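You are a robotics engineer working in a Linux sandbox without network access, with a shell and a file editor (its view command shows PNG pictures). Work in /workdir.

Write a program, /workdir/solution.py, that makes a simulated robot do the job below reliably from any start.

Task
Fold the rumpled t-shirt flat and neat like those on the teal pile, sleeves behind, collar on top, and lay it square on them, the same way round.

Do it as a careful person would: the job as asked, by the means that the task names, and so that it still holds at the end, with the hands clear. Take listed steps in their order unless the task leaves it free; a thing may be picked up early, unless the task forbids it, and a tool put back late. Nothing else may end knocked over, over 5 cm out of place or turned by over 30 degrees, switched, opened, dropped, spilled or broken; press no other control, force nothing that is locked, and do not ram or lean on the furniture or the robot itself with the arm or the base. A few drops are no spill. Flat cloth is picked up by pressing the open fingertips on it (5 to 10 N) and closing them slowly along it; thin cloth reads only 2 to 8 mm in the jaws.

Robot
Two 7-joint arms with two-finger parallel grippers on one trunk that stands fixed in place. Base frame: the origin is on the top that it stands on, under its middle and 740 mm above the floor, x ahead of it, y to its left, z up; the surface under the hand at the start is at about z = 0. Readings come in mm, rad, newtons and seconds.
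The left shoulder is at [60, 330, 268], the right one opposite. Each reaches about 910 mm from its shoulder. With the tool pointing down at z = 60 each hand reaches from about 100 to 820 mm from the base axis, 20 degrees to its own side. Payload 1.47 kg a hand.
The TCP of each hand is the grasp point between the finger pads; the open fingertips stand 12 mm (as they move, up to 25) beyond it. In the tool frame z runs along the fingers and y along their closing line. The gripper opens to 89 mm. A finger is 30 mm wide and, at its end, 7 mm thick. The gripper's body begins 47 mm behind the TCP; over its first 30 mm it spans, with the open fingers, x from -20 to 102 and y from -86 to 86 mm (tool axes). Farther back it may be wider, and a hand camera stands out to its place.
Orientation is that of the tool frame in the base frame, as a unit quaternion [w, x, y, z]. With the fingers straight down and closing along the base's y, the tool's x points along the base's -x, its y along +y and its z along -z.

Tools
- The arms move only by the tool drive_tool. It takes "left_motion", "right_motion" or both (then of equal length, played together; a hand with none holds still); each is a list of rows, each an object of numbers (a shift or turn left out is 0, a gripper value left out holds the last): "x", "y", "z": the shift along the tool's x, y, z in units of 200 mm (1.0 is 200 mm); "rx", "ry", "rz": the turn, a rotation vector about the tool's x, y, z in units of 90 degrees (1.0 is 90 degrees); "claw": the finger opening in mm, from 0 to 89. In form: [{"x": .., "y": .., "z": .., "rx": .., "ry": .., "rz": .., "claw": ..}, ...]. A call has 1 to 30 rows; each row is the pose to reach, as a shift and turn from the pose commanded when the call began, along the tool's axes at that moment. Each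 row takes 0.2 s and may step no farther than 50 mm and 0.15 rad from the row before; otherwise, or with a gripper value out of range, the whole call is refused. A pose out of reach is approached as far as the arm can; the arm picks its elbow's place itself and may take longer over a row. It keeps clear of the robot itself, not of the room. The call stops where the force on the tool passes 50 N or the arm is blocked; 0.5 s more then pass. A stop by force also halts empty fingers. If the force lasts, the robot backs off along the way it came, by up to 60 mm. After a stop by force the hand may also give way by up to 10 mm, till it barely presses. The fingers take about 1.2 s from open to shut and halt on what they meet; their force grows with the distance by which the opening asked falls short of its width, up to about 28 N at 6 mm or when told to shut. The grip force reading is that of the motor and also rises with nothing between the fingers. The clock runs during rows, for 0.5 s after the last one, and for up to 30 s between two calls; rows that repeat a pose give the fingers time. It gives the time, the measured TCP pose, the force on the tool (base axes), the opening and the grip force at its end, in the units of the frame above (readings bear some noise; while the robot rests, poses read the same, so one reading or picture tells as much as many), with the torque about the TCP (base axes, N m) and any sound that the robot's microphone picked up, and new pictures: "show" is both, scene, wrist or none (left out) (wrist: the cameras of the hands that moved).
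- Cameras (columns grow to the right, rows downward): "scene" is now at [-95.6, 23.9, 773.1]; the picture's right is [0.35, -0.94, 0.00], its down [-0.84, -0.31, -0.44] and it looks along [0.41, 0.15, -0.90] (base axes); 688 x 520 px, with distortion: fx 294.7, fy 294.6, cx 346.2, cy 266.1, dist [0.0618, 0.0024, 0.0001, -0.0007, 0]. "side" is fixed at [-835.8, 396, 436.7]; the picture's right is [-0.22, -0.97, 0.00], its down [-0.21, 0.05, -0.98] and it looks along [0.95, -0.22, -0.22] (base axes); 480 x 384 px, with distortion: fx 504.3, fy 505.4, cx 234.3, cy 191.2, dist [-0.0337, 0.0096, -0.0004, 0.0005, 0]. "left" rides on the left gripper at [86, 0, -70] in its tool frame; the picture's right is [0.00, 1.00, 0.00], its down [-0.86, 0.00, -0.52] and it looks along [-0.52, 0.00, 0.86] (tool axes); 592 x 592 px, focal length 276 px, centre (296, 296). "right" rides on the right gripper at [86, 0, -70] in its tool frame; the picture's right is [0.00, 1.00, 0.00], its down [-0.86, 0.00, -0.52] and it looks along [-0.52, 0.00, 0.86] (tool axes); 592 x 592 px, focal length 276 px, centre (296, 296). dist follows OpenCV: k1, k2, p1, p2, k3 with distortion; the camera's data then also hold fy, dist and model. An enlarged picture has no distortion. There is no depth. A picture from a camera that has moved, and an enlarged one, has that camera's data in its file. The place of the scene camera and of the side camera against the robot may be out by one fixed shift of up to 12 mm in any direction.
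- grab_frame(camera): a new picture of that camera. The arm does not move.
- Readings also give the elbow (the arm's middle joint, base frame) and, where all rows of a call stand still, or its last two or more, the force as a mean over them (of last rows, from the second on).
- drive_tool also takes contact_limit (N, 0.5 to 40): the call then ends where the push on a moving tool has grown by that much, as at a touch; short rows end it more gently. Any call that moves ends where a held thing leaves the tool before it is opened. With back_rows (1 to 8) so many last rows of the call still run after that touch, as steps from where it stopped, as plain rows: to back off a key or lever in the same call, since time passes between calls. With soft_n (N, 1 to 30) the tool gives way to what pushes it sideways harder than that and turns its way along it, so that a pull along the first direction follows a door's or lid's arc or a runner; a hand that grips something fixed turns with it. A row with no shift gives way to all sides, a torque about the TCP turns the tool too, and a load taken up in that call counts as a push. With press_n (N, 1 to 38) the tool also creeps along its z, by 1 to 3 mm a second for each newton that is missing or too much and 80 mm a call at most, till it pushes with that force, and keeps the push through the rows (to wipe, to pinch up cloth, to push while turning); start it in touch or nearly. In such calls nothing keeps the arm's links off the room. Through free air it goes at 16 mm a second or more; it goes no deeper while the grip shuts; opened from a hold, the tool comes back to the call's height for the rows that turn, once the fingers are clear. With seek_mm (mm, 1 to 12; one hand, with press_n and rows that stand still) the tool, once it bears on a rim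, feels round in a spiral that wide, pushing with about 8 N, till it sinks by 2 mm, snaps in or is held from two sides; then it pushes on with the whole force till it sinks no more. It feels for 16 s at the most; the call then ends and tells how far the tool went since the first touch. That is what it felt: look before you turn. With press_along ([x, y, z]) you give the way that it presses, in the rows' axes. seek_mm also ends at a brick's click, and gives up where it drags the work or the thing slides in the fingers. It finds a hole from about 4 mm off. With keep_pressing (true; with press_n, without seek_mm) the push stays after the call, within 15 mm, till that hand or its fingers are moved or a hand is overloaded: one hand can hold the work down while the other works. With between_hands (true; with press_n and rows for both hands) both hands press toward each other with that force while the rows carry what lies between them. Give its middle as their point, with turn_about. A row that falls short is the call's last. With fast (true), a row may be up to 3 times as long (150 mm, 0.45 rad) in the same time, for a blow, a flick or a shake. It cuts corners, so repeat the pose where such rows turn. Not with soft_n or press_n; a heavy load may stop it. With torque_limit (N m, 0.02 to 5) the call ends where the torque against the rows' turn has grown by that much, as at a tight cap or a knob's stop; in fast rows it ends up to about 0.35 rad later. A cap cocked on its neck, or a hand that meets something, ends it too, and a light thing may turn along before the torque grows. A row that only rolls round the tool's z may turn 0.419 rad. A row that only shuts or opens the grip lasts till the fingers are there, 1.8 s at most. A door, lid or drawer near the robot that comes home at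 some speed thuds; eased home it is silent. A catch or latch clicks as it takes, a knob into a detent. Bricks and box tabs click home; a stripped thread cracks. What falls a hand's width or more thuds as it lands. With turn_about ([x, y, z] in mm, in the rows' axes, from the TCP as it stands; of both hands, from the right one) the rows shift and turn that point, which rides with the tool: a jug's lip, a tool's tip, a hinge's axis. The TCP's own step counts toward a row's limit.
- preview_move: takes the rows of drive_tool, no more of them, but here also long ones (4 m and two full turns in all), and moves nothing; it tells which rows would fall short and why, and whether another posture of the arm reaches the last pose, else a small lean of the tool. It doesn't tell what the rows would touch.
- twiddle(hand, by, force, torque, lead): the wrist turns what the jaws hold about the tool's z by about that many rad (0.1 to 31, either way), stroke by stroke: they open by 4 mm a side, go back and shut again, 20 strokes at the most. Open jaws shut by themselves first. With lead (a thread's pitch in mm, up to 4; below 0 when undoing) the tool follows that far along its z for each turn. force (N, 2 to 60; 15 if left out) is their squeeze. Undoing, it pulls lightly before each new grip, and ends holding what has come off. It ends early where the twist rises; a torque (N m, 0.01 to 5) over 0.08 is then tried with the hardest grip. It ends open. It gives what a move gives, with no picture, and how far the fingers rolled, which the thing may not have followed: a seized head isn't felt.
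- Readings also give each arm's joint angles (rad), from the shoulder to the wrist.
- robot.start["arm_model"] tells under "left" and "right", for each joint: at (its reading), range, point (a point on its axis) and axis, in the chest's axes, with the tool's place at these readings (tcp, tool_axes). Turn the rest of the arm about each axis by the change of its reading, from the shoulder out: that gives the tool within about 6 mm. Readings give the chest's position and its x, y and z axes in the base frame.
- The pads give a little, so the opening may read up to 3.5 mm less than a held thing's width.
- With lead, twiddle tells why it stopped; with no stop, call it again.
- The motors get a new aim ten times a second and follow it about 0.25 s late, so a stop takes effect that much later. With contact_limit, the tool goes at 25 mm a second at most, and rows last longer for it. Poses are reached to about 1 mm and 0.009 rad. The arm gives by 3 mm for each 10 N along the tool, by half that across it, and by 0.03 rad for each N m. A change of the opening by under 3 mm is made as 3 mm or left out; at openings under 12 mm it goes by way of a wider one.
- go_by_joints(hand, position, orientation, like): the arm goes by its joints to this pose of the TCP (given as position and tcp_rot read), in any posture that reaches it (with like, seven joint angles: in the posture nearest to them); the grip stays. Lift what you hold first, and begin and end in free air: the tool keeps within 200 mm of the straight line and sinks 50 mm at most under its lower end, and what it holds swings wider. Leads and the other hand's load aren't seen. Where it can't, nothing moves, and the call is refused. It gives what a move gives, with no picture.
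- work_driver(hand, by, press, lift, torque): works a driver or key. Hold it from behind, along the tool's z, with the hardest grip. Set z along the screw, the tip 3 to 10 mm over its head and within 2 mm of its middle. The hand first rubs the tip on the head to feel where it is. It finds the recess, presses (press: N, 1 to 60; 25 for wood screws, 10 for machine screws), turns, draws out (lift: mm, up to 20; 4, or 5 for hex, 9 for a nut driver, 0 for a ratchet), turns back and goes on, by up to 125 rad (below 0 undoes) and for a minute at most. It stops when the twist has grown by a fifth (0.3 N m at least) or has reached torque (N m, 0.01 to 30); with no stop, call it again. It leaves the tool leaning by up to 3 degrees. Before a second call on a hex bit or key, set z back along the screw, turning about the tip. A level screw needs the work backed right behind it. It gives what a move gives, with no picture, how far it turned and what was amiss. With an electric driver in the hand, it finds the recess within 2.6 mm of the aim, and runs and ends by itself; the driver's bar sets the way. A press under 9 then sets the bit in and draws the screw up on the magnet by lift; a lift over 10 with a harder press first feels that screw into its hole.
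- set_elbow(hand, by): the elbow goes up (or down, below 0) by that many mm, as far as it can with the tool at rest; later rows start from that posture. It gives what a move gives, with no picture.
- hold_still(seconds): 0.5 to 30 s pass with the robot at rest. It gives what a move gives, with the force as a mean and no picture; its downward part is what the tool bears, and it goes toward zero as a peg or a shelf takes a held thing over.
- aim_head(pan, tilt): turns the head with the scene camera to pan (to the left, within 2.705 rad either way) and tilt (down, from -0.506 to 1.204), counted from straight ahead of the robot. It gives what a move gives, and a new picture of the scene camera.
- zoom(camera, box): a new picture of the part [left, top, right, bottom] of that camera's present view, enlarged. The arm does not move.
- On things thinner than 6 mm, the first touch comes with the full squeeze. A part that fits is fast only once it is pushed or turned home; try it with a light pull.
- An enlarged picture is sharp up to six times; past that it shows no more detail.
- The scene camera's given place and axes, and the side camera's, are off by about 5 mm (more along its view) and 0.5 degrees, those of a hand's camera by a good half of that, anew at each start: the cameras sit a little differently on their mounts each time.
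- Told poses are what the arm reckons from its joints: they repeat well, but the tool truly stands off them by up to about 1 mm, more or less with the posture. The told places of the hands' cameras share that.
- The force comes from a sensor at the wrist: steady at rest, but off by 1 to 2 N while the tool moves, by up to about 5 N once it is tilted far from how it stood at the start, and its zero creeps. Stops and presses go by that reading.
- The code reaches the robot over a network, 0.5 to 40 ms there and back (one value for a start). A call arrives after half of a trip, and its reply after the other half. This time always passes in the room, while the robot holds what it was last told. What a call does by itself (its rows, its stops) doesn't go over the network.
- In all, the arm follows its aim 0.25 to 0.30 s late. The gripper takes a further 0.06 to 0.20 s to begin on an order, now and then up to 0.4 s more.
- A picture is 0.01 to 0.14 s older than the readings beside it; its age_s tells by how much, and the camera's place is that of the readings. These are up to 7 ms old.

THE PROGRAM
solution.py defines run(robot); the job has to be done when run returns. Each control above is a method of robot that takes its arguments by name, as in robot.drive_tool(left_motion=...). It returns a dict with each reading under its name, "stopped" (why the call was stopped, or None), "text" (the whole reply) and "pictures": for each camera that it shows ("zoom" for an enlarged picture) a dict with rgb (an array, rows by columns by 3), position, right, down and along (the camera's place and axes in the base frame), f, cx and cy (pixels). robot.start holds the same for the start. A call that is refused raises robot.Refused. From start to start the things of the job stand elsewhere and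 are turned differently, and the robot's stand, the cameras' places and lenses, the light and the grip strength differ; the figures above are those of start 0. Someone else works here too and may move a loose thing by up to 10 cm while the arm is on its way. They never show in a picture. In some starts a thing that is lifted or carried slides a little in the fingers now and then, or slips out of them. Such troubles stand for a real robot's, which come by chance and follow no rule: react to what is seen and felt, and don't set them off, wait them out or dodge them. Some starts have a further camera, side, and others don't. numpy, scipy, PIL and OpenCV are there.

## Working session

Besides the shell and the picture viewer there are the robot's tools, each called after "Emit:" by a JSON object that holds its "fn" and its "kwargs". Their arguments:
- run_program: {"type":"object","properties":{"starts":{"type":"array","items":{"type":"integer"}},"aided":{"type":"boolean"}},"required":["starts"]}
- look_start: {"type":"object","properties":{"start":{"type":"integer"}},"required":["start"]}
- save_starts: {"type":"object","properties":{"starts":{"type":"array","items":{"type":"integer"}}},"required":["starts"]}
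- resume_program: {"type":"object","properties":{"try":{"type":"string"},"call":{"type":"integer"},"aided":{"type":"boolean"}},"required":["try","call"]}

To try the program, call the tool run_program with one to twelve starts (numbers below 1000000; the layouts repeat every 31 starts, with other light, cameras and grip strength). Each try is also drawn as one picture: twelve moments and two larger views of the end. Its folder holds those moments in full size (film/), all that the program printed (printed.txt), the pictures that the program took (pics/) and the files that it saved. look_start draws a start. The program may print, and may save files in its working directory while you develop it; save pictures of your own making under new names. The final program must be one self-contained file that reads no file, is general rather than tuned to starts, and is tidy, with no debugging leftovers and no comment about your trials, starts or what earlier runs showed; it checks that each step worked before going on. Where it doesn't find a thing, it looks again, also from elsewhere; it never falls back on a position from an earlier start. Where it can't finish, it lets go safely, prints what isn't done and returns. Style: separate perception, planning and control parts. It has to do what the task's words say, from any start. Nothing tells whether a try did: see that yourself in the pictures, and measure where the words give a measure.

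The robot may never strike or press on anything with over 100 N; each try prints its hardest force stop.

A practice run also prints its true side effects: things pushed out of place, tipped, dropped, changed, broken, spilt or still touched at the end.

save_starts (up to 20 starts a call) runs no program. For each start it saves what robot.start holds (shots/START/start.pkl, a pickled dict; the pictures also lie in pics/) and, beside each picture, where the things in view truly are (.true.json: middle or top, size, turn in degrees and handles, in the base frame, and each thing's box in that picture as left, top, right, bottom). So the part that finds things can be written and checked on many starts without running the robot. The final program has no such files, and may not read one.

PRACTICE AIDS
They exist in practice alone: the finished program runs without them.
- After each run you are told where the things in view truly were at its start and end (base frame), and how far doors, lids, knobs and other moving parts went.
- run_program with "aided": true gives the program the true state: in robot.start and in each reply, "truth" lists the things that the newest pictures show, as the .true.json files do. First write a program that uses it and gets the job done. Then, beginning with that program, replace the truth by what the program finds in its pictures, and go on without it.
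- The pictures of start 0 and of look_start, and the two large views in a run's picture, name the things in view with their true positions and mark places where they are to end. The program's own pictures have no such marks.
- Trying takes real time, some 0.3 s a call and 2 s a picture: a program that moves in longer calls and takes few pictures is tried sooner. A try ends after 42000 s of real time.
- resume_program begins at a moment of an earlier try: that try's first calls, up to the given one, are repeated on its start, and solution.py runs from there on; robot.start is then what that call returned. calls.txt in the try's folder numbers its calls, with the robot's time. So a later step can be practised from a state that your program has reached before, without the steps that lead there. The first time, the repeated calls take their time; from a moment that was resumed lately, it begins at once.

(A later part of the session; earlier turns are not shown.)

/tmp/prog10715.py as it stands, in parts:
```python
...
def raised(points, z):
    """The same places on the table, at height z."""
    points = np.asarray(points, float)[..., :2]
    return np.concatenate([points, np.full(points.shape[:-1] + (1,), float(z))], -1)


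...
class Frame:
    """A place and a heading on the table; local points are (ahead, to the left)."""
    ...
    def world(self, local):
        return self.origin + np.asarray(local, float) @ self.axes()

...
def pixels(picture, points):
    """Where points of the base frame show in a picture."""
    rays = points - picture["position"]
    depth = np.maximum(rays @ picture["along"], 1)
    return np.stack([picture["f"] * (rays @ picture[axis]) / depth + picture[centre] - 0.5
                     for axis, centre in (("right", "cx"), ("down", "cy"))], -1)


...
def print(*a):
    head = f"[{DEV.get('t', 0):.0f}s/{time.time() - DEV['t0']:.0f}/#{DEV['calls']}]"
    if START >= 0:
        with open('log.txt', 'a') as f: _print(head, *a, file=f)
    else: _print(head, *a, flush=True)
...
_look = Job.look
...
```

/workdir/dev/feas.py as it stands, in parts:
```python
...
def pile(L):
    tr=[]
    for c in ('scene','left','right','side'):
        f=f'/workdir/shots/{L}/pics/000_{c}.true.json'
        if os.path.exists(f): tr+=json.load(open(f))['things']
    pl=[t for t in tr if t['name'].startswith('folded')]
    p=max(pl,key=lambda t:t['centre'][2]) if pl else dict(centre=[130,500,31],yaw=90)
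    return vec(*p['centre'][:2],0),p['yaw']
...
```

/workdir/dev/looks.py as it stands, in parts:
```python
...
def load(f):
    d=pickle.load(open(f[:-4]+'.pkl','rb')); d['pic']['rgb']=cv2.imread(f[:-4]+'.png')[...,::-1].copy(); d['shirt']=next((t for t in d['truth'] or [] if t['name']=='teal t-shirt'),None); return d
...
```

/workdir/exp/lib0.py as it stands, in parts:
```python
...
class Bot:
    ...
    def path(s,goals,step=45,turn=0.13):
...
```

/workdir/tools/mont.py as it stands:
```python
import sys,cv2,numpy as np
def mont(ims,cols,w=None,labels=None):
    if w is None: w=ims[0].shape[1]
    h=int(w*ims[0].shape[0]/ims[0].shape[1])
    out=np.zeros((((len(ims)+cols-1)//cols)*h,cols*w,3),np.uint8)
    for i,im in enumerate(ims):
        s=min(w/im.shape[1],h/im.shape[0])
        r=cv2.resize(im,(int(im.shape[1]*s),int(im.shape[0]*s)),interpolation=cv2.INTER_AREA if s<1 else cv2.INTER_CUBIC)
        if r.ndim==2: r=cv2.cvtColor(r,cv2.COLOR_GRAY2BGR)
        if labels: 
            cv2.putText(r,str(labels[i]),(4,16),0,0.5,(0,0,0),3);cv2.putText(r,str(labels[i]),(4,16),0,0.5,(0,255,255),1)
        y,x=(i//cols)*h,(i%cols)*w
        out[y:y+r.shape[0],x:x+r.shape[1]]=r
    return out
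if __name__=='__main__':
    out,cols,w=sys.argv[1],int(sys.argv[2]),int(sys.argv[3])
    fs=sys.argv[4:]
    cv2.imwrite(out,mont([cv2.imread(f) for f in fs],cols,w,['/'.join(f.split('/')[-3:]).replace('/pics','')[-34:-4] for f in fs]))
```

View /workdir/view/a.png

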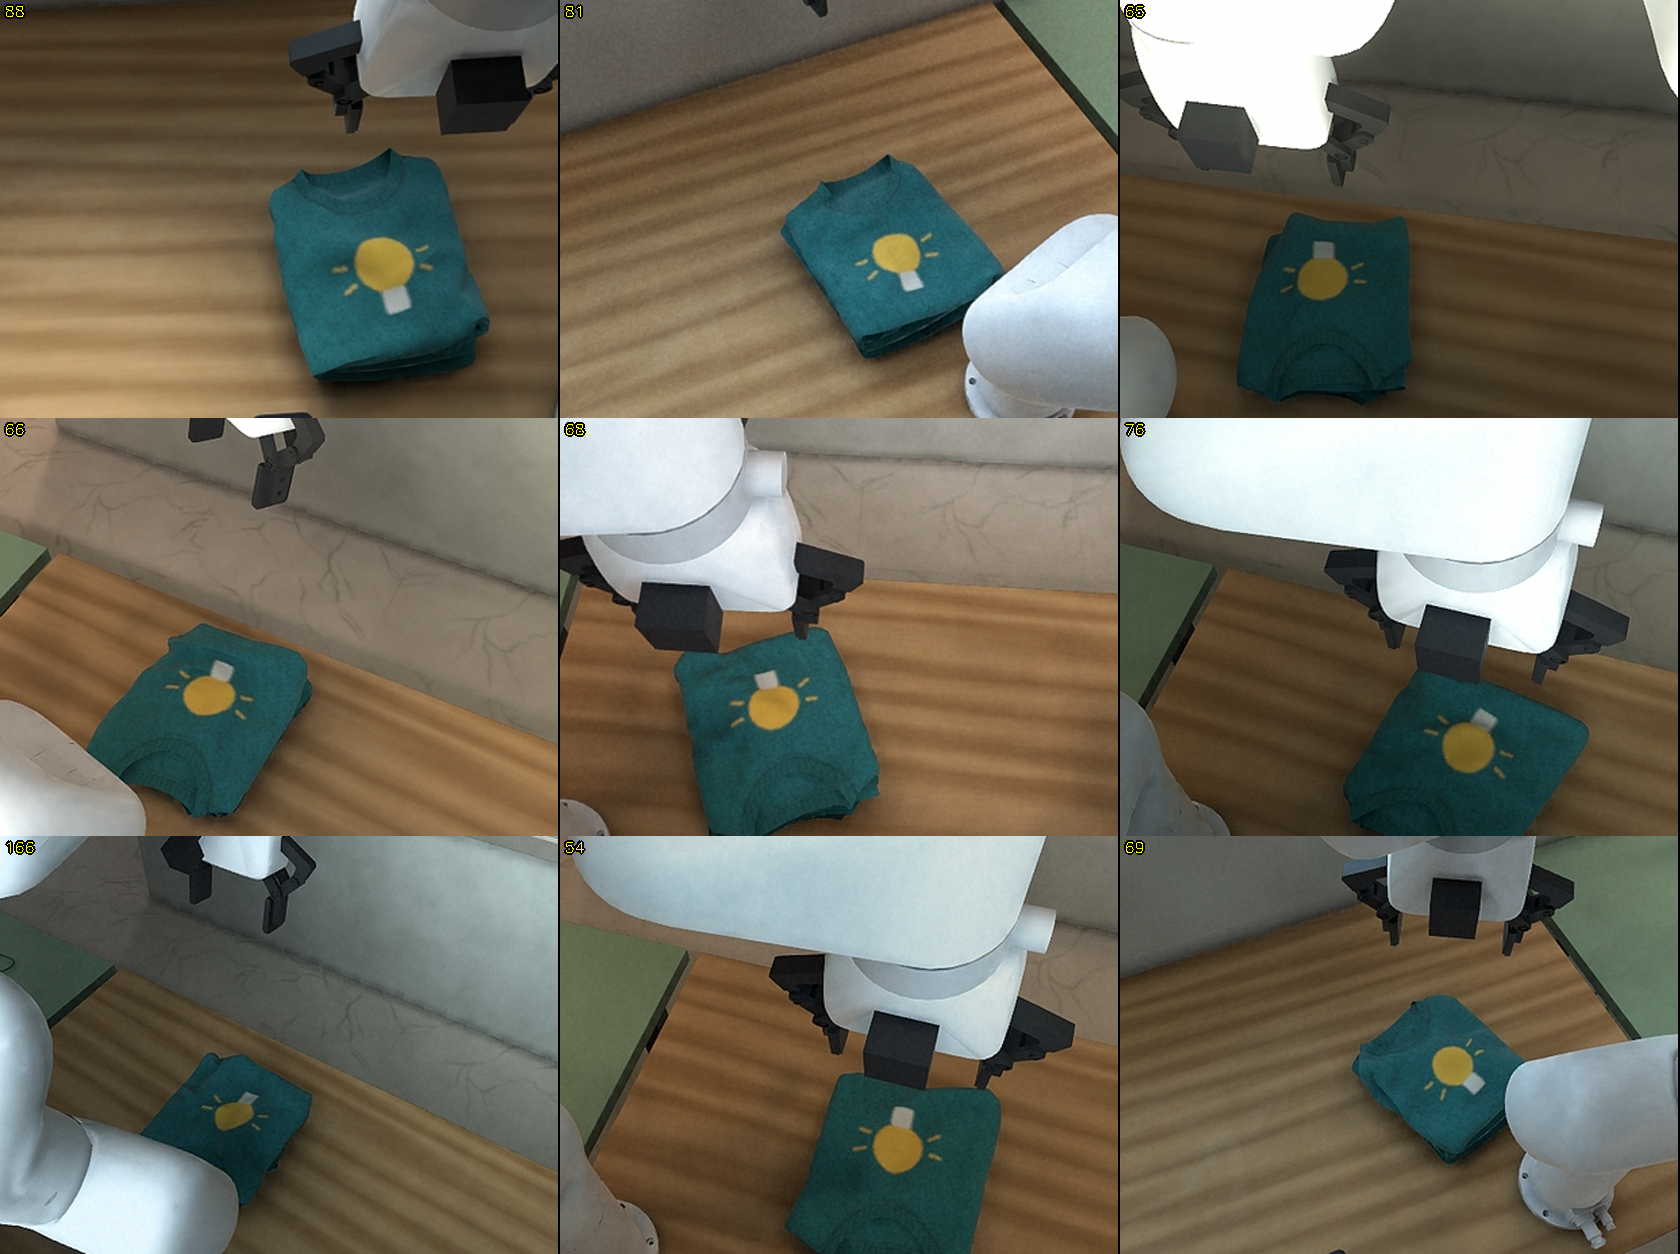

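View /workdir/runs/017_start66/film.png

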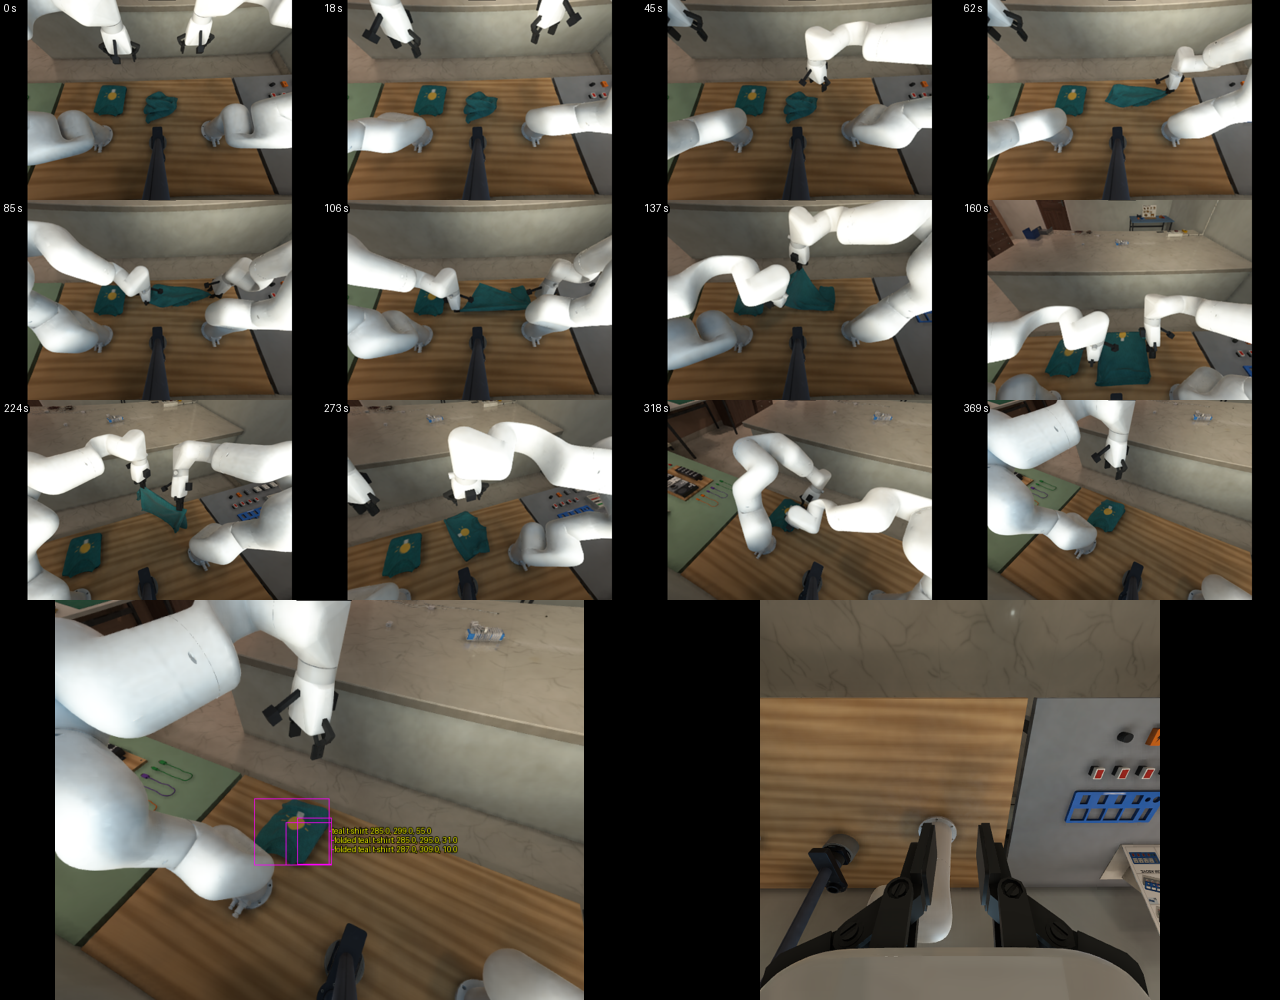

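```bash
cd /workdir; tail -22 runs/017_start67/log.txt | cut -c1-260; tail -12 runs/017_start67/calls.txt | cut -c1-300; grep -n -B3 -A8 "ERRAND halve" runs/017_start67/log.txt | head -40 | cut -c1-260; grep -l "slid\|thud" runs/017*/log.txt; grep -h "!" runs/017*/log.txt | cut -c1-200
```

```text
[509s/8887/#219] shirt (picture 24) at [ 284. -291.] area 633 seen 1.00 len 478
[509s/8887/#219]       truth {'own_corners': [[344.0, -112.0, 2.0], [322.0, -249.0, 6.0], [320.0, -529.0, 2.0], [363.0, -78.0, 1.0]], 'neck': [353.0, -313.0, 2.0], 'top_z': 43.0}
[509s/8888/#219] ERRAND spread 0 ('left', 'right') pinch [ 331. -290.    0.] 85 443 landing [ 482. -265.  320.] [ 197. -265.   25.] 90 {'left': 0, 'right': 0}
[529s/9129/#226]    pinched l: [352. -72.   1.] z=[-0.   -0.01 -1.  ] o=4.3 F=[-1.7, -0.1, 6.9] r: [ 311. -511.    2.] z=[ 0. -0. -1.] o=4.8 F=[-1.4, 1.0, 5.6]
[533s/9227/#227]    held l: [480. -43. 317.] z=[ 0.    0.01 -1.  ] o=4.3 F=[-0.3, 0.1, -0.3] r: [ 481. -487.  318.] z=[-0.  0. -1.] o=4.8 F=[-0.9, 0.2, 0.3]
[536s/9290/#228]    stopped: stopped in row 10 (left hand): the force on the tool changed by as much as was asked; the commanded pose now lies on the row's line, as far along as the tool got
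[537s/9307/#229]    held l: [480. -10. 317.] z=[ 0.  0. -1.] o=4.3 F=[0.0, -2.4, -0.5] r: [ 481. -520.  318.] z=[-0.  0. -1.] o=4.8 F=[-0.6, 1.6, -0.4]
[537s/9307/#229]       fitted [ 482. -265.  320.] [ 197. -265.   25.] 90 511
[538s/9336/#230]    held l: [482. -10. 320.] z=[-0.  0. -1.] o=4.3 F=[-0.1, -2.0, -0.2] r: [ 482. -520.  320.] z=[-0.  0. -1.] o=4.8 F=[-0.6, 2.0, -0.7]
[541s/9404/#231]    held l: [198.  -8.  30.] z=[ 0.01 -0.   -1.  ] o=4.3 F=[-0.8, -2.4, -0.4] r: [ 198. -522.   30.] z=[-0.26 -0.01 -0.97] o=4.8 F=[-0.3, 2.8, 0.1]
[542s/9422/#232]    held l: [196. -10.  24.] z=[-0.  0. -1.] o=4.3 F=[-0.2, -2.0, -0.3] r: [ 198. -520.   25.] z=[-0.26 -0.   -0.97] o=4.8 F=[-0.3, 1.7, 0.0]
[557s/9501/#241] shirt (picture 25) at [ 307. -298.] area 1048 seen 0.79 len 514
[557s/9501/#241]       truth {'own_corners': [[466.0, -117.0, -8.0], [464.0, -427.0, -27.0], [209.0, -548.0, 9.0], [188.0, -67.0, 11.0]], 'neck': [258.0, -303.0, 6.0], 'top_z': 25.0}
[557s/9501/#241]       shoulders None
[557s/9501/#241]       hem [[446.0, -412.0], [445.0, -129.0]]
[557s/9503/#241] ERRAND lay -1 ('left', 'right') pinch [ 446. -270.    0.] 90 283 landing [ 475. -206.  432.] [ 178. -206.   25.] 90 {'left': 0, 'right': 0}
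[577s/9649/#248]    pinched l: [ 449. -131.    1.] z=[ 0.   -0.01 -1.  ] o=4.0 F=[1.3, 0.2, 6.8] r: [ 448. -413.    2.] z=[ 0. -0. -1.] o=4.0 F=[-0.8, -0.2, 7.8]
[581s/9705/#249]    held l: [474. -66. 426.] z=[ 0.25 -0.   -0.97] o=3.6 F=[-0.5, -0.6, -0.8] r: [ 474. -348.  428.] z=[-0.  0. -1.] o=3.1 F=[-0.5, -0.1, -0.3]
[583s/9732/#250]    stopped: stopped in row 5 (right hand): the held thing left the tool; the commanded pose is now the measured one
[583s/9732/#250]    held l: [474. -46. 426.] z=[ 0.25  0.   -0.97] o=3.6 F=[-0.1, -0.5, -0.8] r: [ 474. -367.  428.] z=[-0.  0. -1.] o=0.0 F=[-0.3, 0.4, 0.1]
[583s/9732/#250] A step went wrong: a hand has no cloth
[588s/9815/#253] Not done: the shirt does not lie folded on the pile.
241 562.3 s go_by_joints
242 564.4 s go_by_joints
243 566.5 s go_by_joints
244 566.5 s grab_frame
245 566.6 s grab_frame
246 568.6 s drive_tool
247 576.9 s drive_tool
248 580.7 s drive_tool
249 582.6 s drive_tool
250 585.5 s drive_tool
251 587.5 s drive_tool
252 588.5 s drive_tool
36-[174s/2837/#79]       body ([271.0, -224.0], -2)
37-[174s/2837/#79]       print_in [164.0, -3.0]
38-[174s/2837/#79]       fold_line ([342.0, -228.0], -2)
39:[174s/2878/#79] ERRAND halve -1 ('left', 'right') pinch [ 342. -228.    0.] 88 245 landing [ 329. -244.  265.] [223. -61.  12.] 30 {'left': 0, 'right': 0}
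40-[216s/3131/#85]    pinched l: [ 348. -107.    2.] z=[ 0. -0. -1.] o=4.0 F=[-1.3, 0.0, 7.1] r: [ 339. -351.    2.] z=[ 0.01  0.   -1.  ] o=4.0 F=[-0.6, 1.1, 7.6]
41-[220s/3250/#86]    held l: [ 436. -181.  260.] z=[-0.01  0.   -1.  ] o=4.0 F=[-0.6, -0.3, -0.2] r: [ 223. -304.  263.] z=[-0.53  0.5  -0.69] o=4.0 F=[0.6, 2.1, -1.1]
42-[222s/3317/#88]    held l: [ 444. -177.  259.] z=[-0.01  0.   -1.  ] o=4.0 F=[-0.4, -0.4, -0.5] r: [ 215. -309.  263.] z=[-0.53  0.49 -0.69] o=4.0 F=[0.5, 2.1, -1.3]
43-[222s/3322/#89] A step went wrong: there is no way to lay the shirt down
44-[237s/3616/#96] shirt (picture 13) at [ 313. -233.] area 413 seen 0.83 len 374
45-[237s/3616/#96]       truth {'own_corners': [[439.0, -135.0, 11.0], [207.0, -294.0, 3.0], [160.0, -308.0, 1.0], [484.0, -163.0, -60.0]], 'neck': [320.0, -241.0, 1.0], 'top_z': 79.0}
46-[237s/3617/#96] ERRAND draw out 0 ('right',) pinch [ 439. -233.    0.] -41 0 landing [ 311. -574.  550.] [311. -79.  25.] -90 {'right': 1}
47-[256s/4064/#102]    pinched l: [380. 399. 385.] z=[ 0. -0. -1.] o=88.8 F=[-0.1, -0.6, 0.2] r: [ 442. -232.    4.] z=[ 0.01  0.01 -1.  ] o=6.5 F=[0.2, -0.2, 6.5]
--
80-[385s/6690/#162]       body ([266.0, -218.0], -2)
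81-[385s/6690/#162]       print_in [173.0, -10.0]
82-[385s/6690/#162]       fold_line ([346.0, -226.0], -2)
83:[385s/6693/#162] ERRAND halve -1 ('left', 'right') pinch [ 346. -226.    0.] 88 245 landing [ 329. -244.  265.] [223. -61.  12.] 30 {'left': 0, 'right': 0}
84-[404s/6893/#168]    pinched l: [ 352. -105.    2.] z=[ 0.01 -0.   -1.  ] o=3.6 F=[-0.2, 1.0, 6.7] r: [ 344. -349.    2.] z=[ 0. -0. -1.] o=3.6 F=[-1.7, 1.5, 7.9]
85-[407s/7026/#169]    held l: [ 435. -181.  260.] z=[-0.01 -0.   -1.  ] o=3.6 F=[-0.4, 0.0, 0.4] r: [ 222. -305.  263.] z=[-0.53  0.5  -0.69] o=3.6 F=[0.1, 2.4, -1.1]
86-[409s/7081/#170]    stopped: stopped in row 3 (left hand): the force on the tool changed by as much as was asked; the commanded pose now lies on the row's line, as far along as the tool got
87-[410s/7107/#171]    held l: [ 440. -179.  260.] z=[-0.01 -0.   -1.  ] o=3.6 F=[-1.4, -0.5, 0.1] r: [ 216. -308.  262.] z=[-0.52  0.5  -0.69] o=3.6 F=[1.3, 3.3, -1.4]
88-[410s/7114/#172] A step went wrong: there is no way to lay the shirt down
89-[427s/7423/#180] shirt (picture 21) at [ 312. -228.] area 412 seen 0.83 len 370
90-[427s/7423/#180]       truth {'own_corners': [[451.0, -141.0, 10.0], [205.0, -285.0, 4.0], [163.0, -308.0, 1.0], [487.0, -190.0, -65.0]], 'neck': [324.0, -242.0, 1.0], 'top_z': 63.0}
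91-[427s/7423/#180] ERRAND draw out 0 ('right',) pinch [ 384. -258.    0.] -61 0 landing [ 311. -574.  550.] [311. -79.  25.] -90 {'right': 1}
runs/017_start166/log.txt
runs/017_start82/log.txt
[377s/6668/#157]    ! left hand out of reach, approached as far as the arm can: row 7 (row 7: the arm would meet the other arm; short by 9.0 mm and 0.052 rad)
[137s/1201/#57]    ! left hand out of reach, approached as far as the arm can: row 8 (row 8: the arm would meet the other arm; short by 15.0 mm and 0.07 rad)
```

```bash
cd /workdir; cat dev/states.py; python dev/states.py 017 67 82 31
```

```text
"""All shirt states seen in runs, as (name, after, Shirt, truth, picture record)."""
import sys; sys.path.insert(0,'/workdir/dev'); from looks import *
def states(run,starts=None,only=None):
    for folder in sorted(glob.glob(f'/workdir/runs/{run}_start*'),key=lambda f:int(f.split('start')[1])):
        s=int(folder.split('start')[1])
        if starts and s not in starts: continue
        fs=sorted(glob.glob(folder+'/[0-9]*.png')); last='start'
        ns=[int(x) for x in open(folder+'/states.txt')] if os.path.exists(folder+'/states.txt') else None
        for f,g in zip(fs,fs[1:]+['']):
            if 'look' in f and (int(os.path.basename(f)[:3]) in ns if ns else 'look' not in g):
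                d=load(f); last=d.get('last',last).replace(' ','')
                if only and last not in only: continue
                if d['pile']:
                    sh=Shirt.find([d['pic']],np.ones(GRID.shape[:2],bool),Frame(*d['pile']))
                    if sh:
                        if not d['shirt']: d['shirt']=dict(centre=[*sh.middle,0],own_corners=[],neck=[0,0,0])
                        yield f"{s}/{os.path.basename(f)[:3]}",last,sh,d['shirt'],d
            elif 'scene' in f: last=os.path.basename(f)[4:].split('_')[0]
def mark(im,d,pts,col,half=(230,300),mm=2,r=5):
    c=np.array(d['shirt']['centre'][:2])
    for p in np.atleast_2d(pts):
        q=(c+half-p[:2])/mm; cv2.circle(im,(int(q[1]),int(q[0])),r,col,1 if r>2 else -1)
if __name__=='__main__':
    run=sys.argv[1]; rows=[]
    for s in map(int,sys.argv[2:]):
        ims=[];lab=[]
        for n,last,sh,t,d in states(run,[s]):
            if last=='start': continue
            im=topdown(d); ims.append(im); lab.append(n+' '+last)
        for k in range(0,len(ims),8):
            part=ims[k:k+8]; rows.append(mont(part+[0*ims[0]]*(8-len(part)),8,250,lab[k:k+8]+['']*(8-len(part))))
    cv2.imwrite('/workdir/view/a.png',np.vstack(rows))
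```

View /workdir/view/a.png

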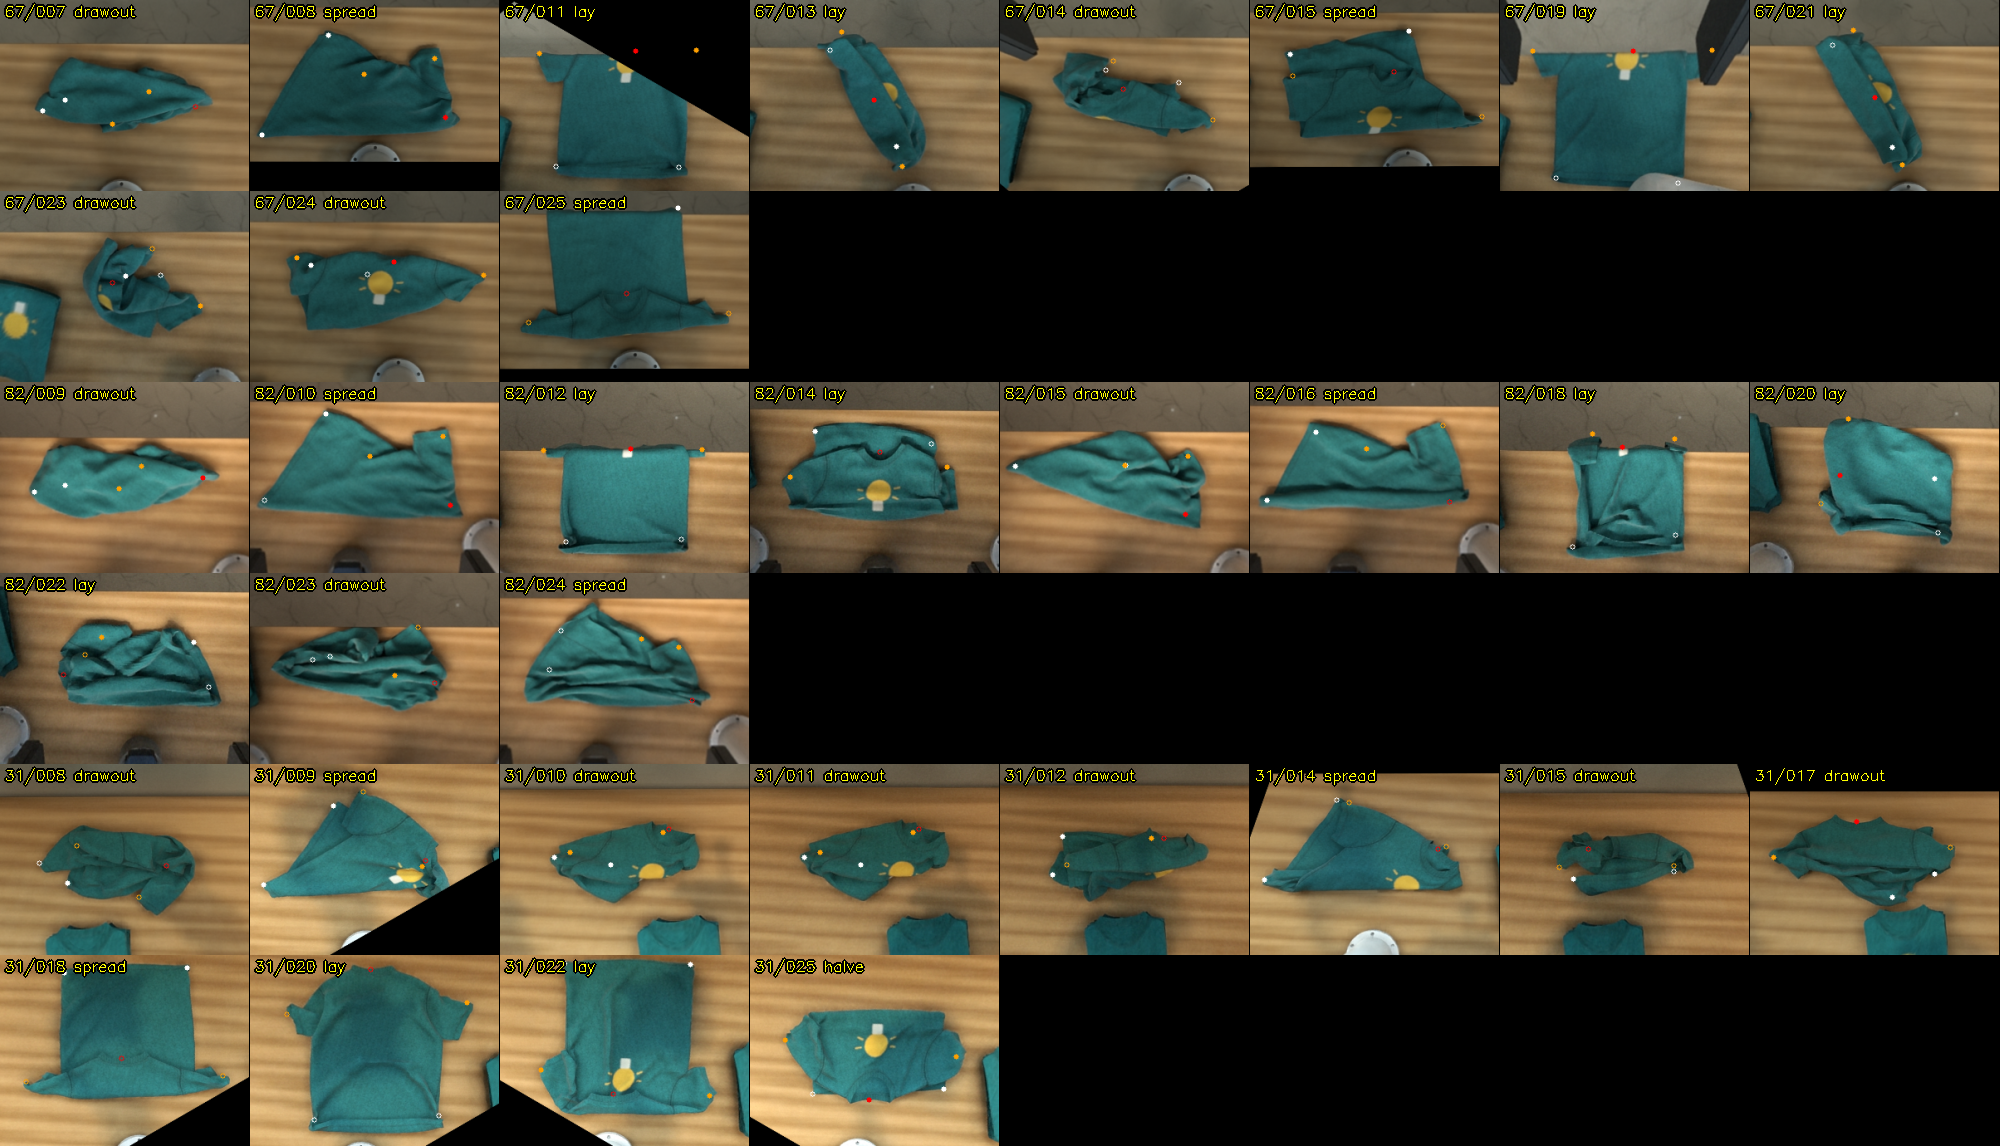

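```bash
cd /workdir; for s in 88 81 65 66 68 76 166 54 69; do echo "== $s"; awk '/ERRAND stack/{f=1} f' runs/017_start$s/log.txt | grep -E "pinched|held" | sed -E 's/F=\[[^]]*\]//g; s/ +/ /g' | awk '/pinched/{print} /held/{l=$0} END{print l}' | cut -c1-200; done; python - <<'E'
import sys; sys.path[:0]=['/workdir/tools']
from mont import mont; import cv2,glob
ims=[];lab=[]
for s in (66,68,76,166,54):
    fs=sorted(glob.glob(f'runs/017_start{s}/*stack_scene.png'))
    for f in fs[2:]+sorted(glob.glob(f'runs/017_start{s}/*final_scene.png'))[-1:]:
        im=cv2.imread(f); h,w=im.shape[:2]
        ims.append(im[h//6:5*h//6,w//6:5*w//6]); lab.append(f[14:24])
    print(len(fs))
cv2.imwrite('view/a.png',mont(ims,5,400,lab))
E
```

```text
== 88
[328s/5920/#158] pinched l: [292. 150. 10.] z=[ 0.41 -0.02 -0.91] o=5.3 r: [423. 147. 8.] z=[-0.4 0.02 -0.92] o=6.5 
[370s/7755/#206] held l: [286. -26. 56.] z=[-0.38 -0.28 -0.88] o=4.8 r: [147. -38. 57.] z=[ 0.07 -0.7 -0.71] o=4.8 
== 81
[475s/8860/#235] pinched l: [461. 115. 5.] z=[-0.2 -0.35 -0.91] o=4.8 r: [398. 1. 7.] z=[ 0.11 0.19 -0.98] o=6.4 
[483s/9143/#242] pinched l: [461. 114. 5.] z=[-0.19 -0.35 -0.91] o=6.4 r: [398. 1. 7.] z=[ 0.11 0.19 -0.98] o=6.4 
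[509s/9806/#271] held l: [ 175. -194. 58.] z=[ 0.24 -0.24 -0.94] o=5.2 r: [ 314. -176. 56.] z=[-0.13 -0.71 -0.69] o=5.6 
== 65
[298s/5669/#117] pinched l: [ 234. -179. 8.] z=[ 0.41 -0.01 -0.91] o=4.8 r: [ 366. -178. 9.] z=[-0.4 0. -0.92] o=5.1 
[312s/6298/#124] pinched l: [ 238. -181. 8.] z=[ 0.41 -0.01 -0.91] o=7.7 r: [ 366. -178. 9.] z=[-0.4 0. -0.92] o=7.0 
[347s/7935/#165] held l: [373. 88. 57.] z=[-0.43 0.17 -0.88] o=6.7 r: [234. 69. 56.] z=[ 0.11 0.71 -0.69] o=6.7 
== 66
[291s/5629/#126] pinched l: [372. 26. 8.] z=[ 0.08 -0.41 -0.91] o=6.5 r: [ 399. -102. 7.] z=[-0.04 0.2 -0.98] o=6.0 
[316s/6770/#152] held l: [367. 218. 57.] z=[-0.39 0.28 -0.88] o=5.2 r: [228. 230. 55.] z=[ 0.23 0.23 -0.95] o=4.8 
== 68
[282s/4557/#114] pinched l: [ 231. -173. 9.] z=[ 0.4 -0.02 -0.91] o=4.4 r: [ 366. -173. 10.] z=[-0.4 0.01 -0.92] o=6.0 
[294s/5275/#121] pinched l: [ 235. -176. 9.] z=[ 0.41 -0.02 -0.91] o=6.0 r: [ 366. -173. 10.] z=[-0.4 0.01 -0.92] o=6.0 
[337s/7100/#170] held l: [317. 66. 57.] z=[-0.44 0.57 -0.69] o=4.0 r: [187. 14. 56.] z=[ 0.29 0.37 -0.88] o=5.6 
== 76
[435s/7902/#190] pinched l: [ 297. -244. 7.] z=[ 0.21 -0.01 -0.98] o=5.9 r: [ 430. -242. 8.] z=[-0.4 0. -0.92] o=3.5 
[444s/8307/#197] pinched l: [ 297. -244. 7.] z=[ 0.21 -0.01 -0.98] o=5.9 r: [ 430. -243. 7.] z=[-0.4 0.01 -0.92] o=4.0 
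[455s/8744/#202] pinched l: [ 297. -244. 7.] z=[ 0.21 -0.01 -0.98] o=5.9 r: [ 431. -243. 7.] z=[-0.4 0.01 -0.92] o=5.9 
[472s/9270/#221] held l: [208. 139. 57.] z=[-0.28 -0.17 -0.94] o=5.3 r: [338. 90. 56.] z=[-0.47 -0.09 -0.88] o=4.8 
== 166
[311s/4878/#148] pinched l: [349. 141. 5.] z=[ 0.11 -0.18 -0.98] o=3.2 r: [415. 28. 10.] z=[-0.2 0.35 -0.91] o=6.5 
[320s/5416/#155] pinched l: [352. 139. 5.] z=[ 0.12 -0.19 -0.98] o=5.9 r: [415. 28. 10.] z=[-0.2 0.35 -0.91] o=6.5 
[339s/6406/#176] held l: [387. 314. 56.] z=[-0.41 0.45 -0.79] o=4.9 r: [246. 314. 59.] z=[-0. 0.26 -0.96] o=5.1 
== 54
[266s/4298/#117] pinched l: [ 242. -125. 4.] z=[ 0.05 -0.22 -0.98] o=4.4 r: [ 272. -254. 10.] z=[-0.09 0.39 -0.92] o=6.5 
[274s/4877/#124] pinched l: [ 245. -130. 4.] z=[ 0.05 -0.21 -0.98] o=5.2 r: [ 272. -254. 10.] z=[-0.09 0.39 -0.92] o=6.5 
[286s/5689/#129] pinched l: [ 248. -133. 4.] z=[ 0.05 -0.21 -0.98] o=6.8 r: [ 272. -254. 10.] z=[-0.09 0.39 -0.92] o=6.5 
[312s/6921/#159] held l: [323. 102. 56.] z=[-0.45 -0.62 -0.64] o=6.5 r: [184. 112. 57.] z=[-0.01 -0.26 -0.97] o=5.7 
== 69
[393s/7426/#186] pinched l: [368. 233. 9.] z=[-0.4 0.02 -0.92] o=6.5 r: [233. 246. 4.] z=[ 0. 0.01 -1. ] o=5.3 
[416s/8374/#212] held l: [ 287. -153. 56.] z=[-0.3 -0.36 -0.88] o=5.3 r: [ 154. -198. 56.] z=[ 0.24 -0.67 -0.7 ] o=4.3 
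6
7
8
7
8
```

View /workdir/view/a.png

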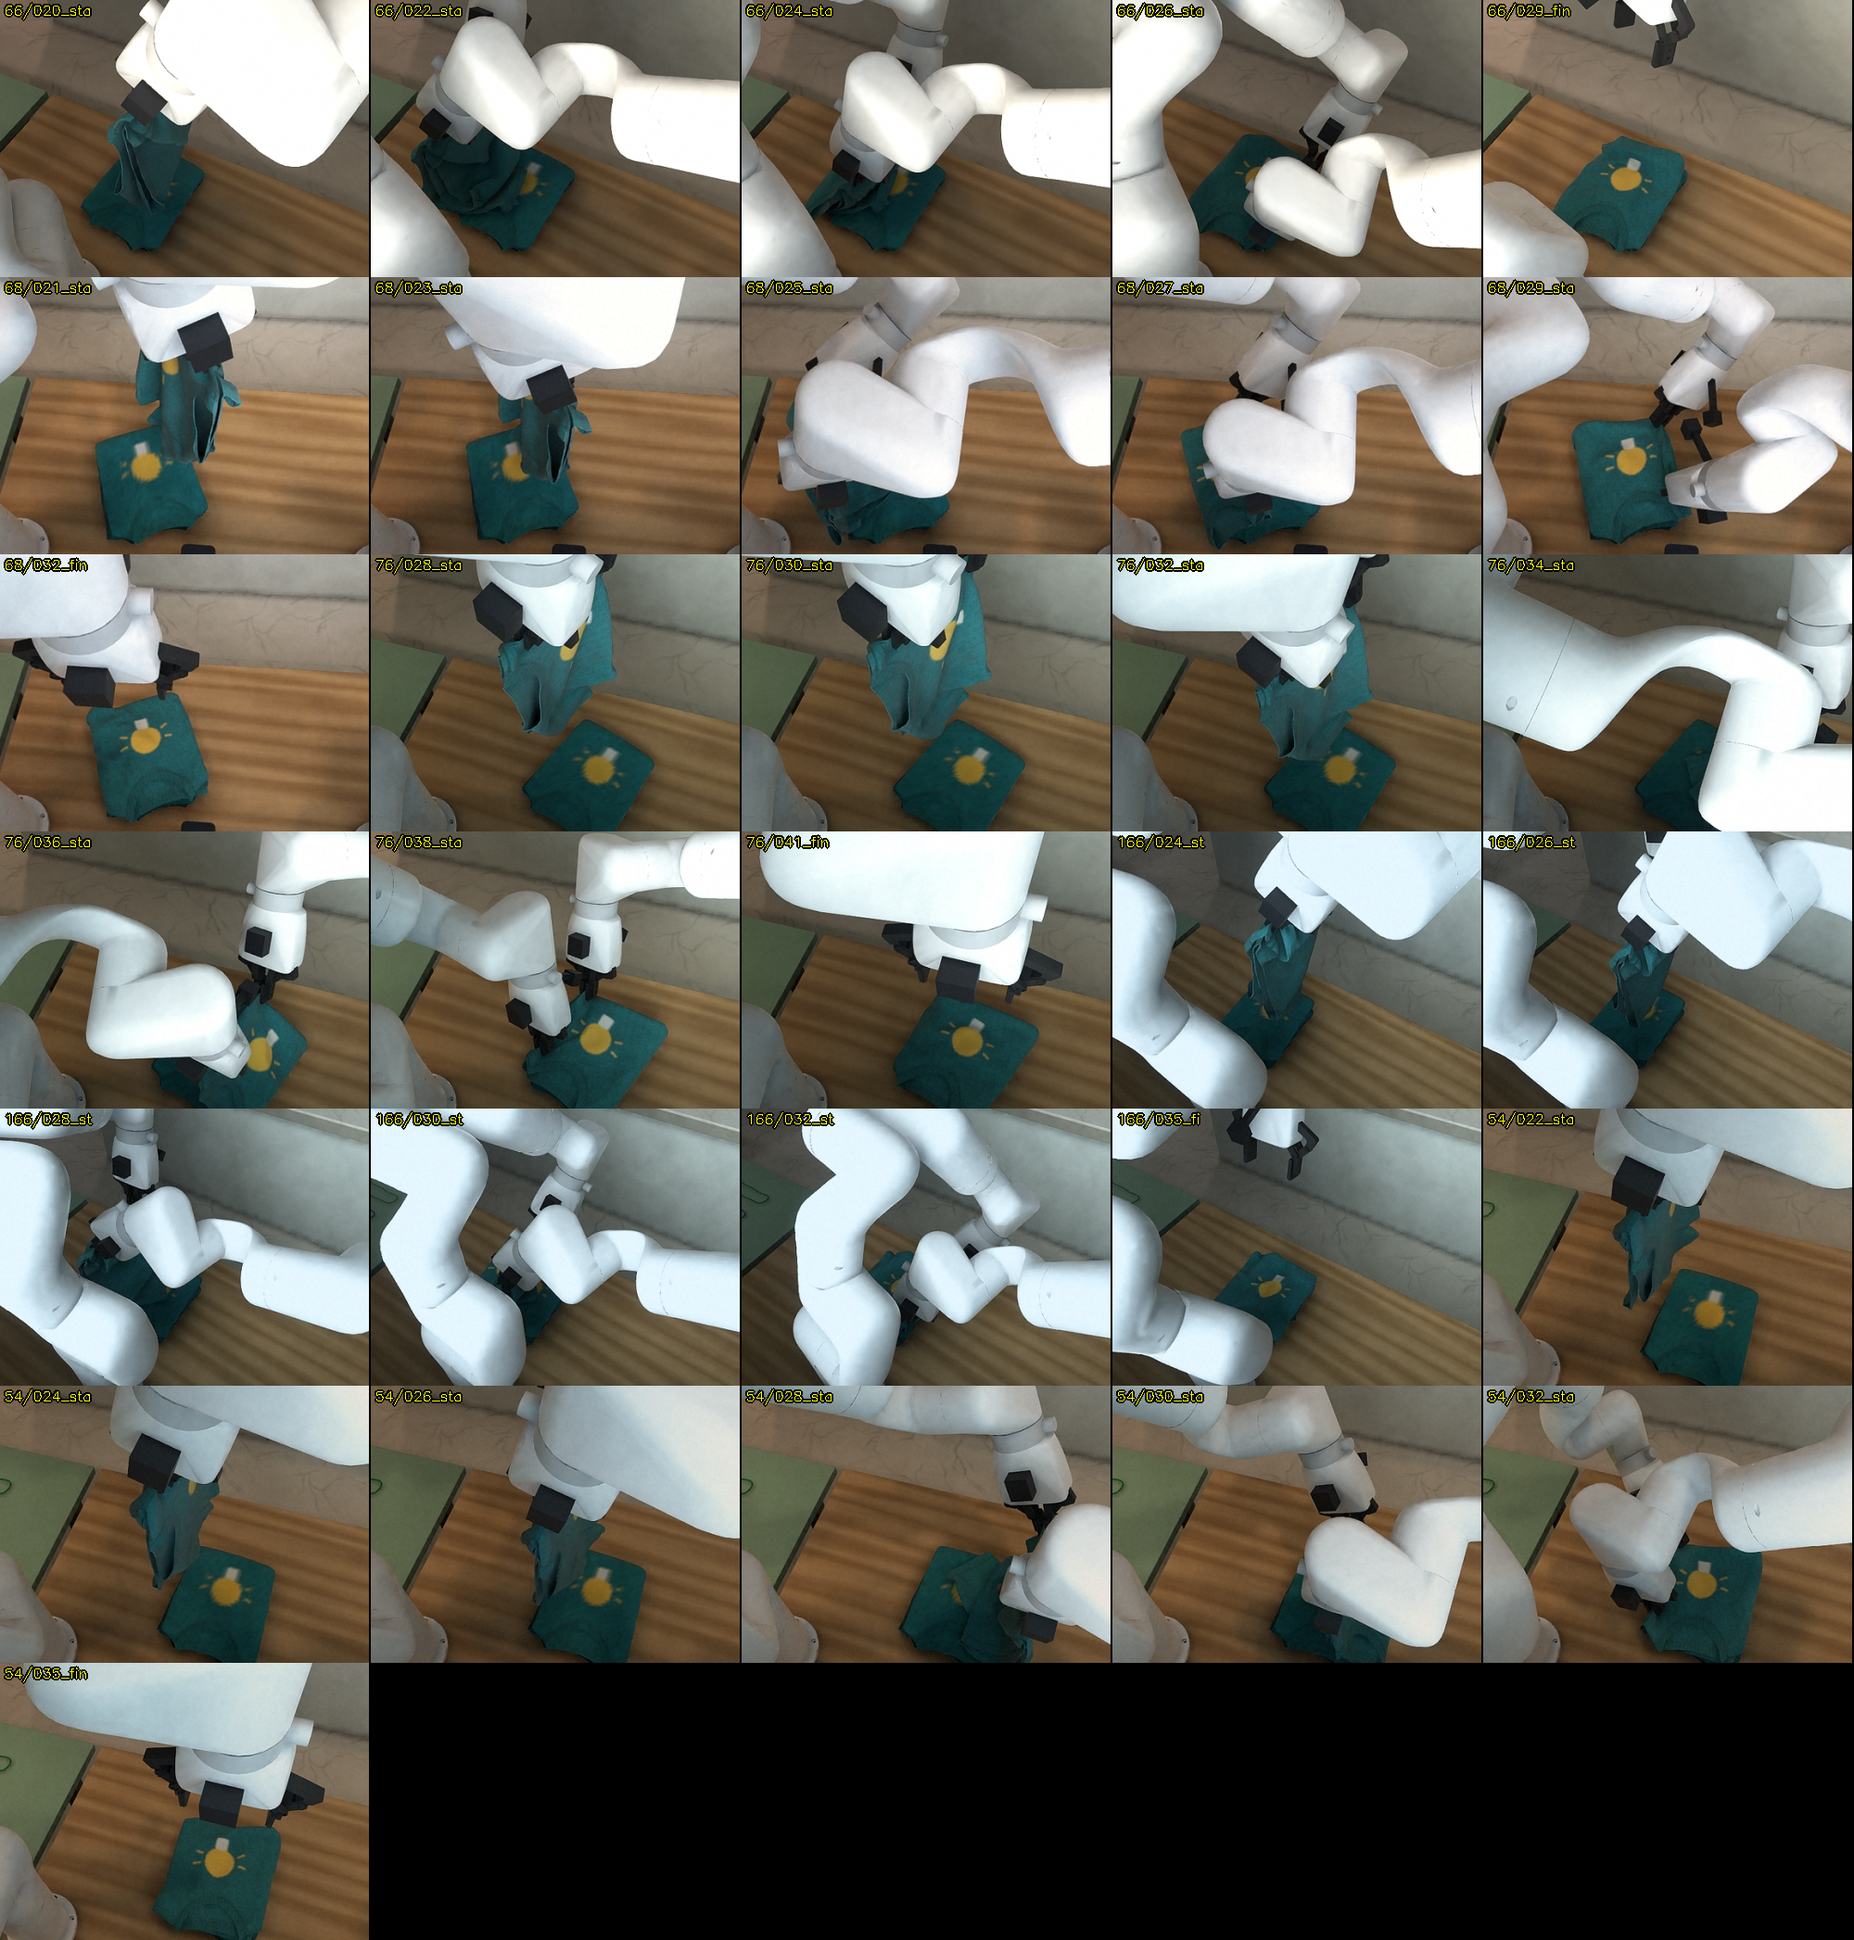

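```bash
cd /workdir; cat > /tmp/ba.py <<'E'
import sys; sys.path.insert(0,'/workdir/dev'); from looks import *
ims=[];lab=[]
for s in (66,68,76,166,88,65,54,69):
    d0=load(sorted(glob.glob(f'runs/017_start{s}/*_look.png'))[-1]); pile=Frame(*d0['pile'])
    for f in sorted(glob.glob(f'runs/017_start{s}/*stack_scene.png'))[-1:]+sorted(glob.glob(f'runs/017_start{s}/*final_scene.png'))[-1:]:
        d=load(f); g=pile.world(-np.moveaxis(np.indices((440,440)),0,-1)*0.7+154)
        ims.append(cv2.remap(d['pic']['rgb'][...,::-1],pixels(d['pic'],raised(g,62)).astype(np.float32),None,cv2.INTER_CUBIC)); lab.append(f"{s} {f[-15:-10]} top {d['shirt']['top_z']}")
cv2.imwrite('view/a.png',mont(ims,4,440,lab))
E
python /tmp/ba.py; tail -45 runs/017_start66/calls.txt | head -42 | tr '\n' ';'
```

```text
152 315.8 s drive_tool;153 315.8 s zoom;154 315.8 s grab_frame;155 317.6 s drive_tool;156 319.6 s drive_tool;157 321.1 s go_by_joints;158 323.2 s go_by_joints;159 325.4 s go_by_joints;160 327.9 s go_by_joints;161 329.2 s drive_tool;162 330.8 s drive_tool;163 331.9 s drive_tool;164 332.9 s drive_tool;165 334.4 s drive_tool;166 335.7 s drive_tool;167 336.5 s set_elbow;168 337.5 s drive_tool;169 339.0 s drive_tool;170 340.0 s drive_tool;171 340.8 s set_elbow;172 341.5 s drive_tool;173 342.4 s set_elbow;174 343.1 s drive_tool;175 344.0 s set_elbow;176 347.5 s go_by_joints;177 348.9 s drive_tool;178 350.4 s drive_tool;179 351.7 s drive_tool;180 352.6 s drive_tool;181 354.2 s drive_tool;182 356.1 s drive_tool;183 357.1 s drive_tool;184 358.6 s drive_tool;185 359.5 s drive_tool;186 360.4 s set_elbow;187 361.1 s drive_tool;188 362.0 s set_elbow;189 362.7 s drive_tool;190 363.5 s set_elbow;191 367.2 s go_by_joints;192 368.8 s drive_tool;193 368.8 s grab_frame;
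```

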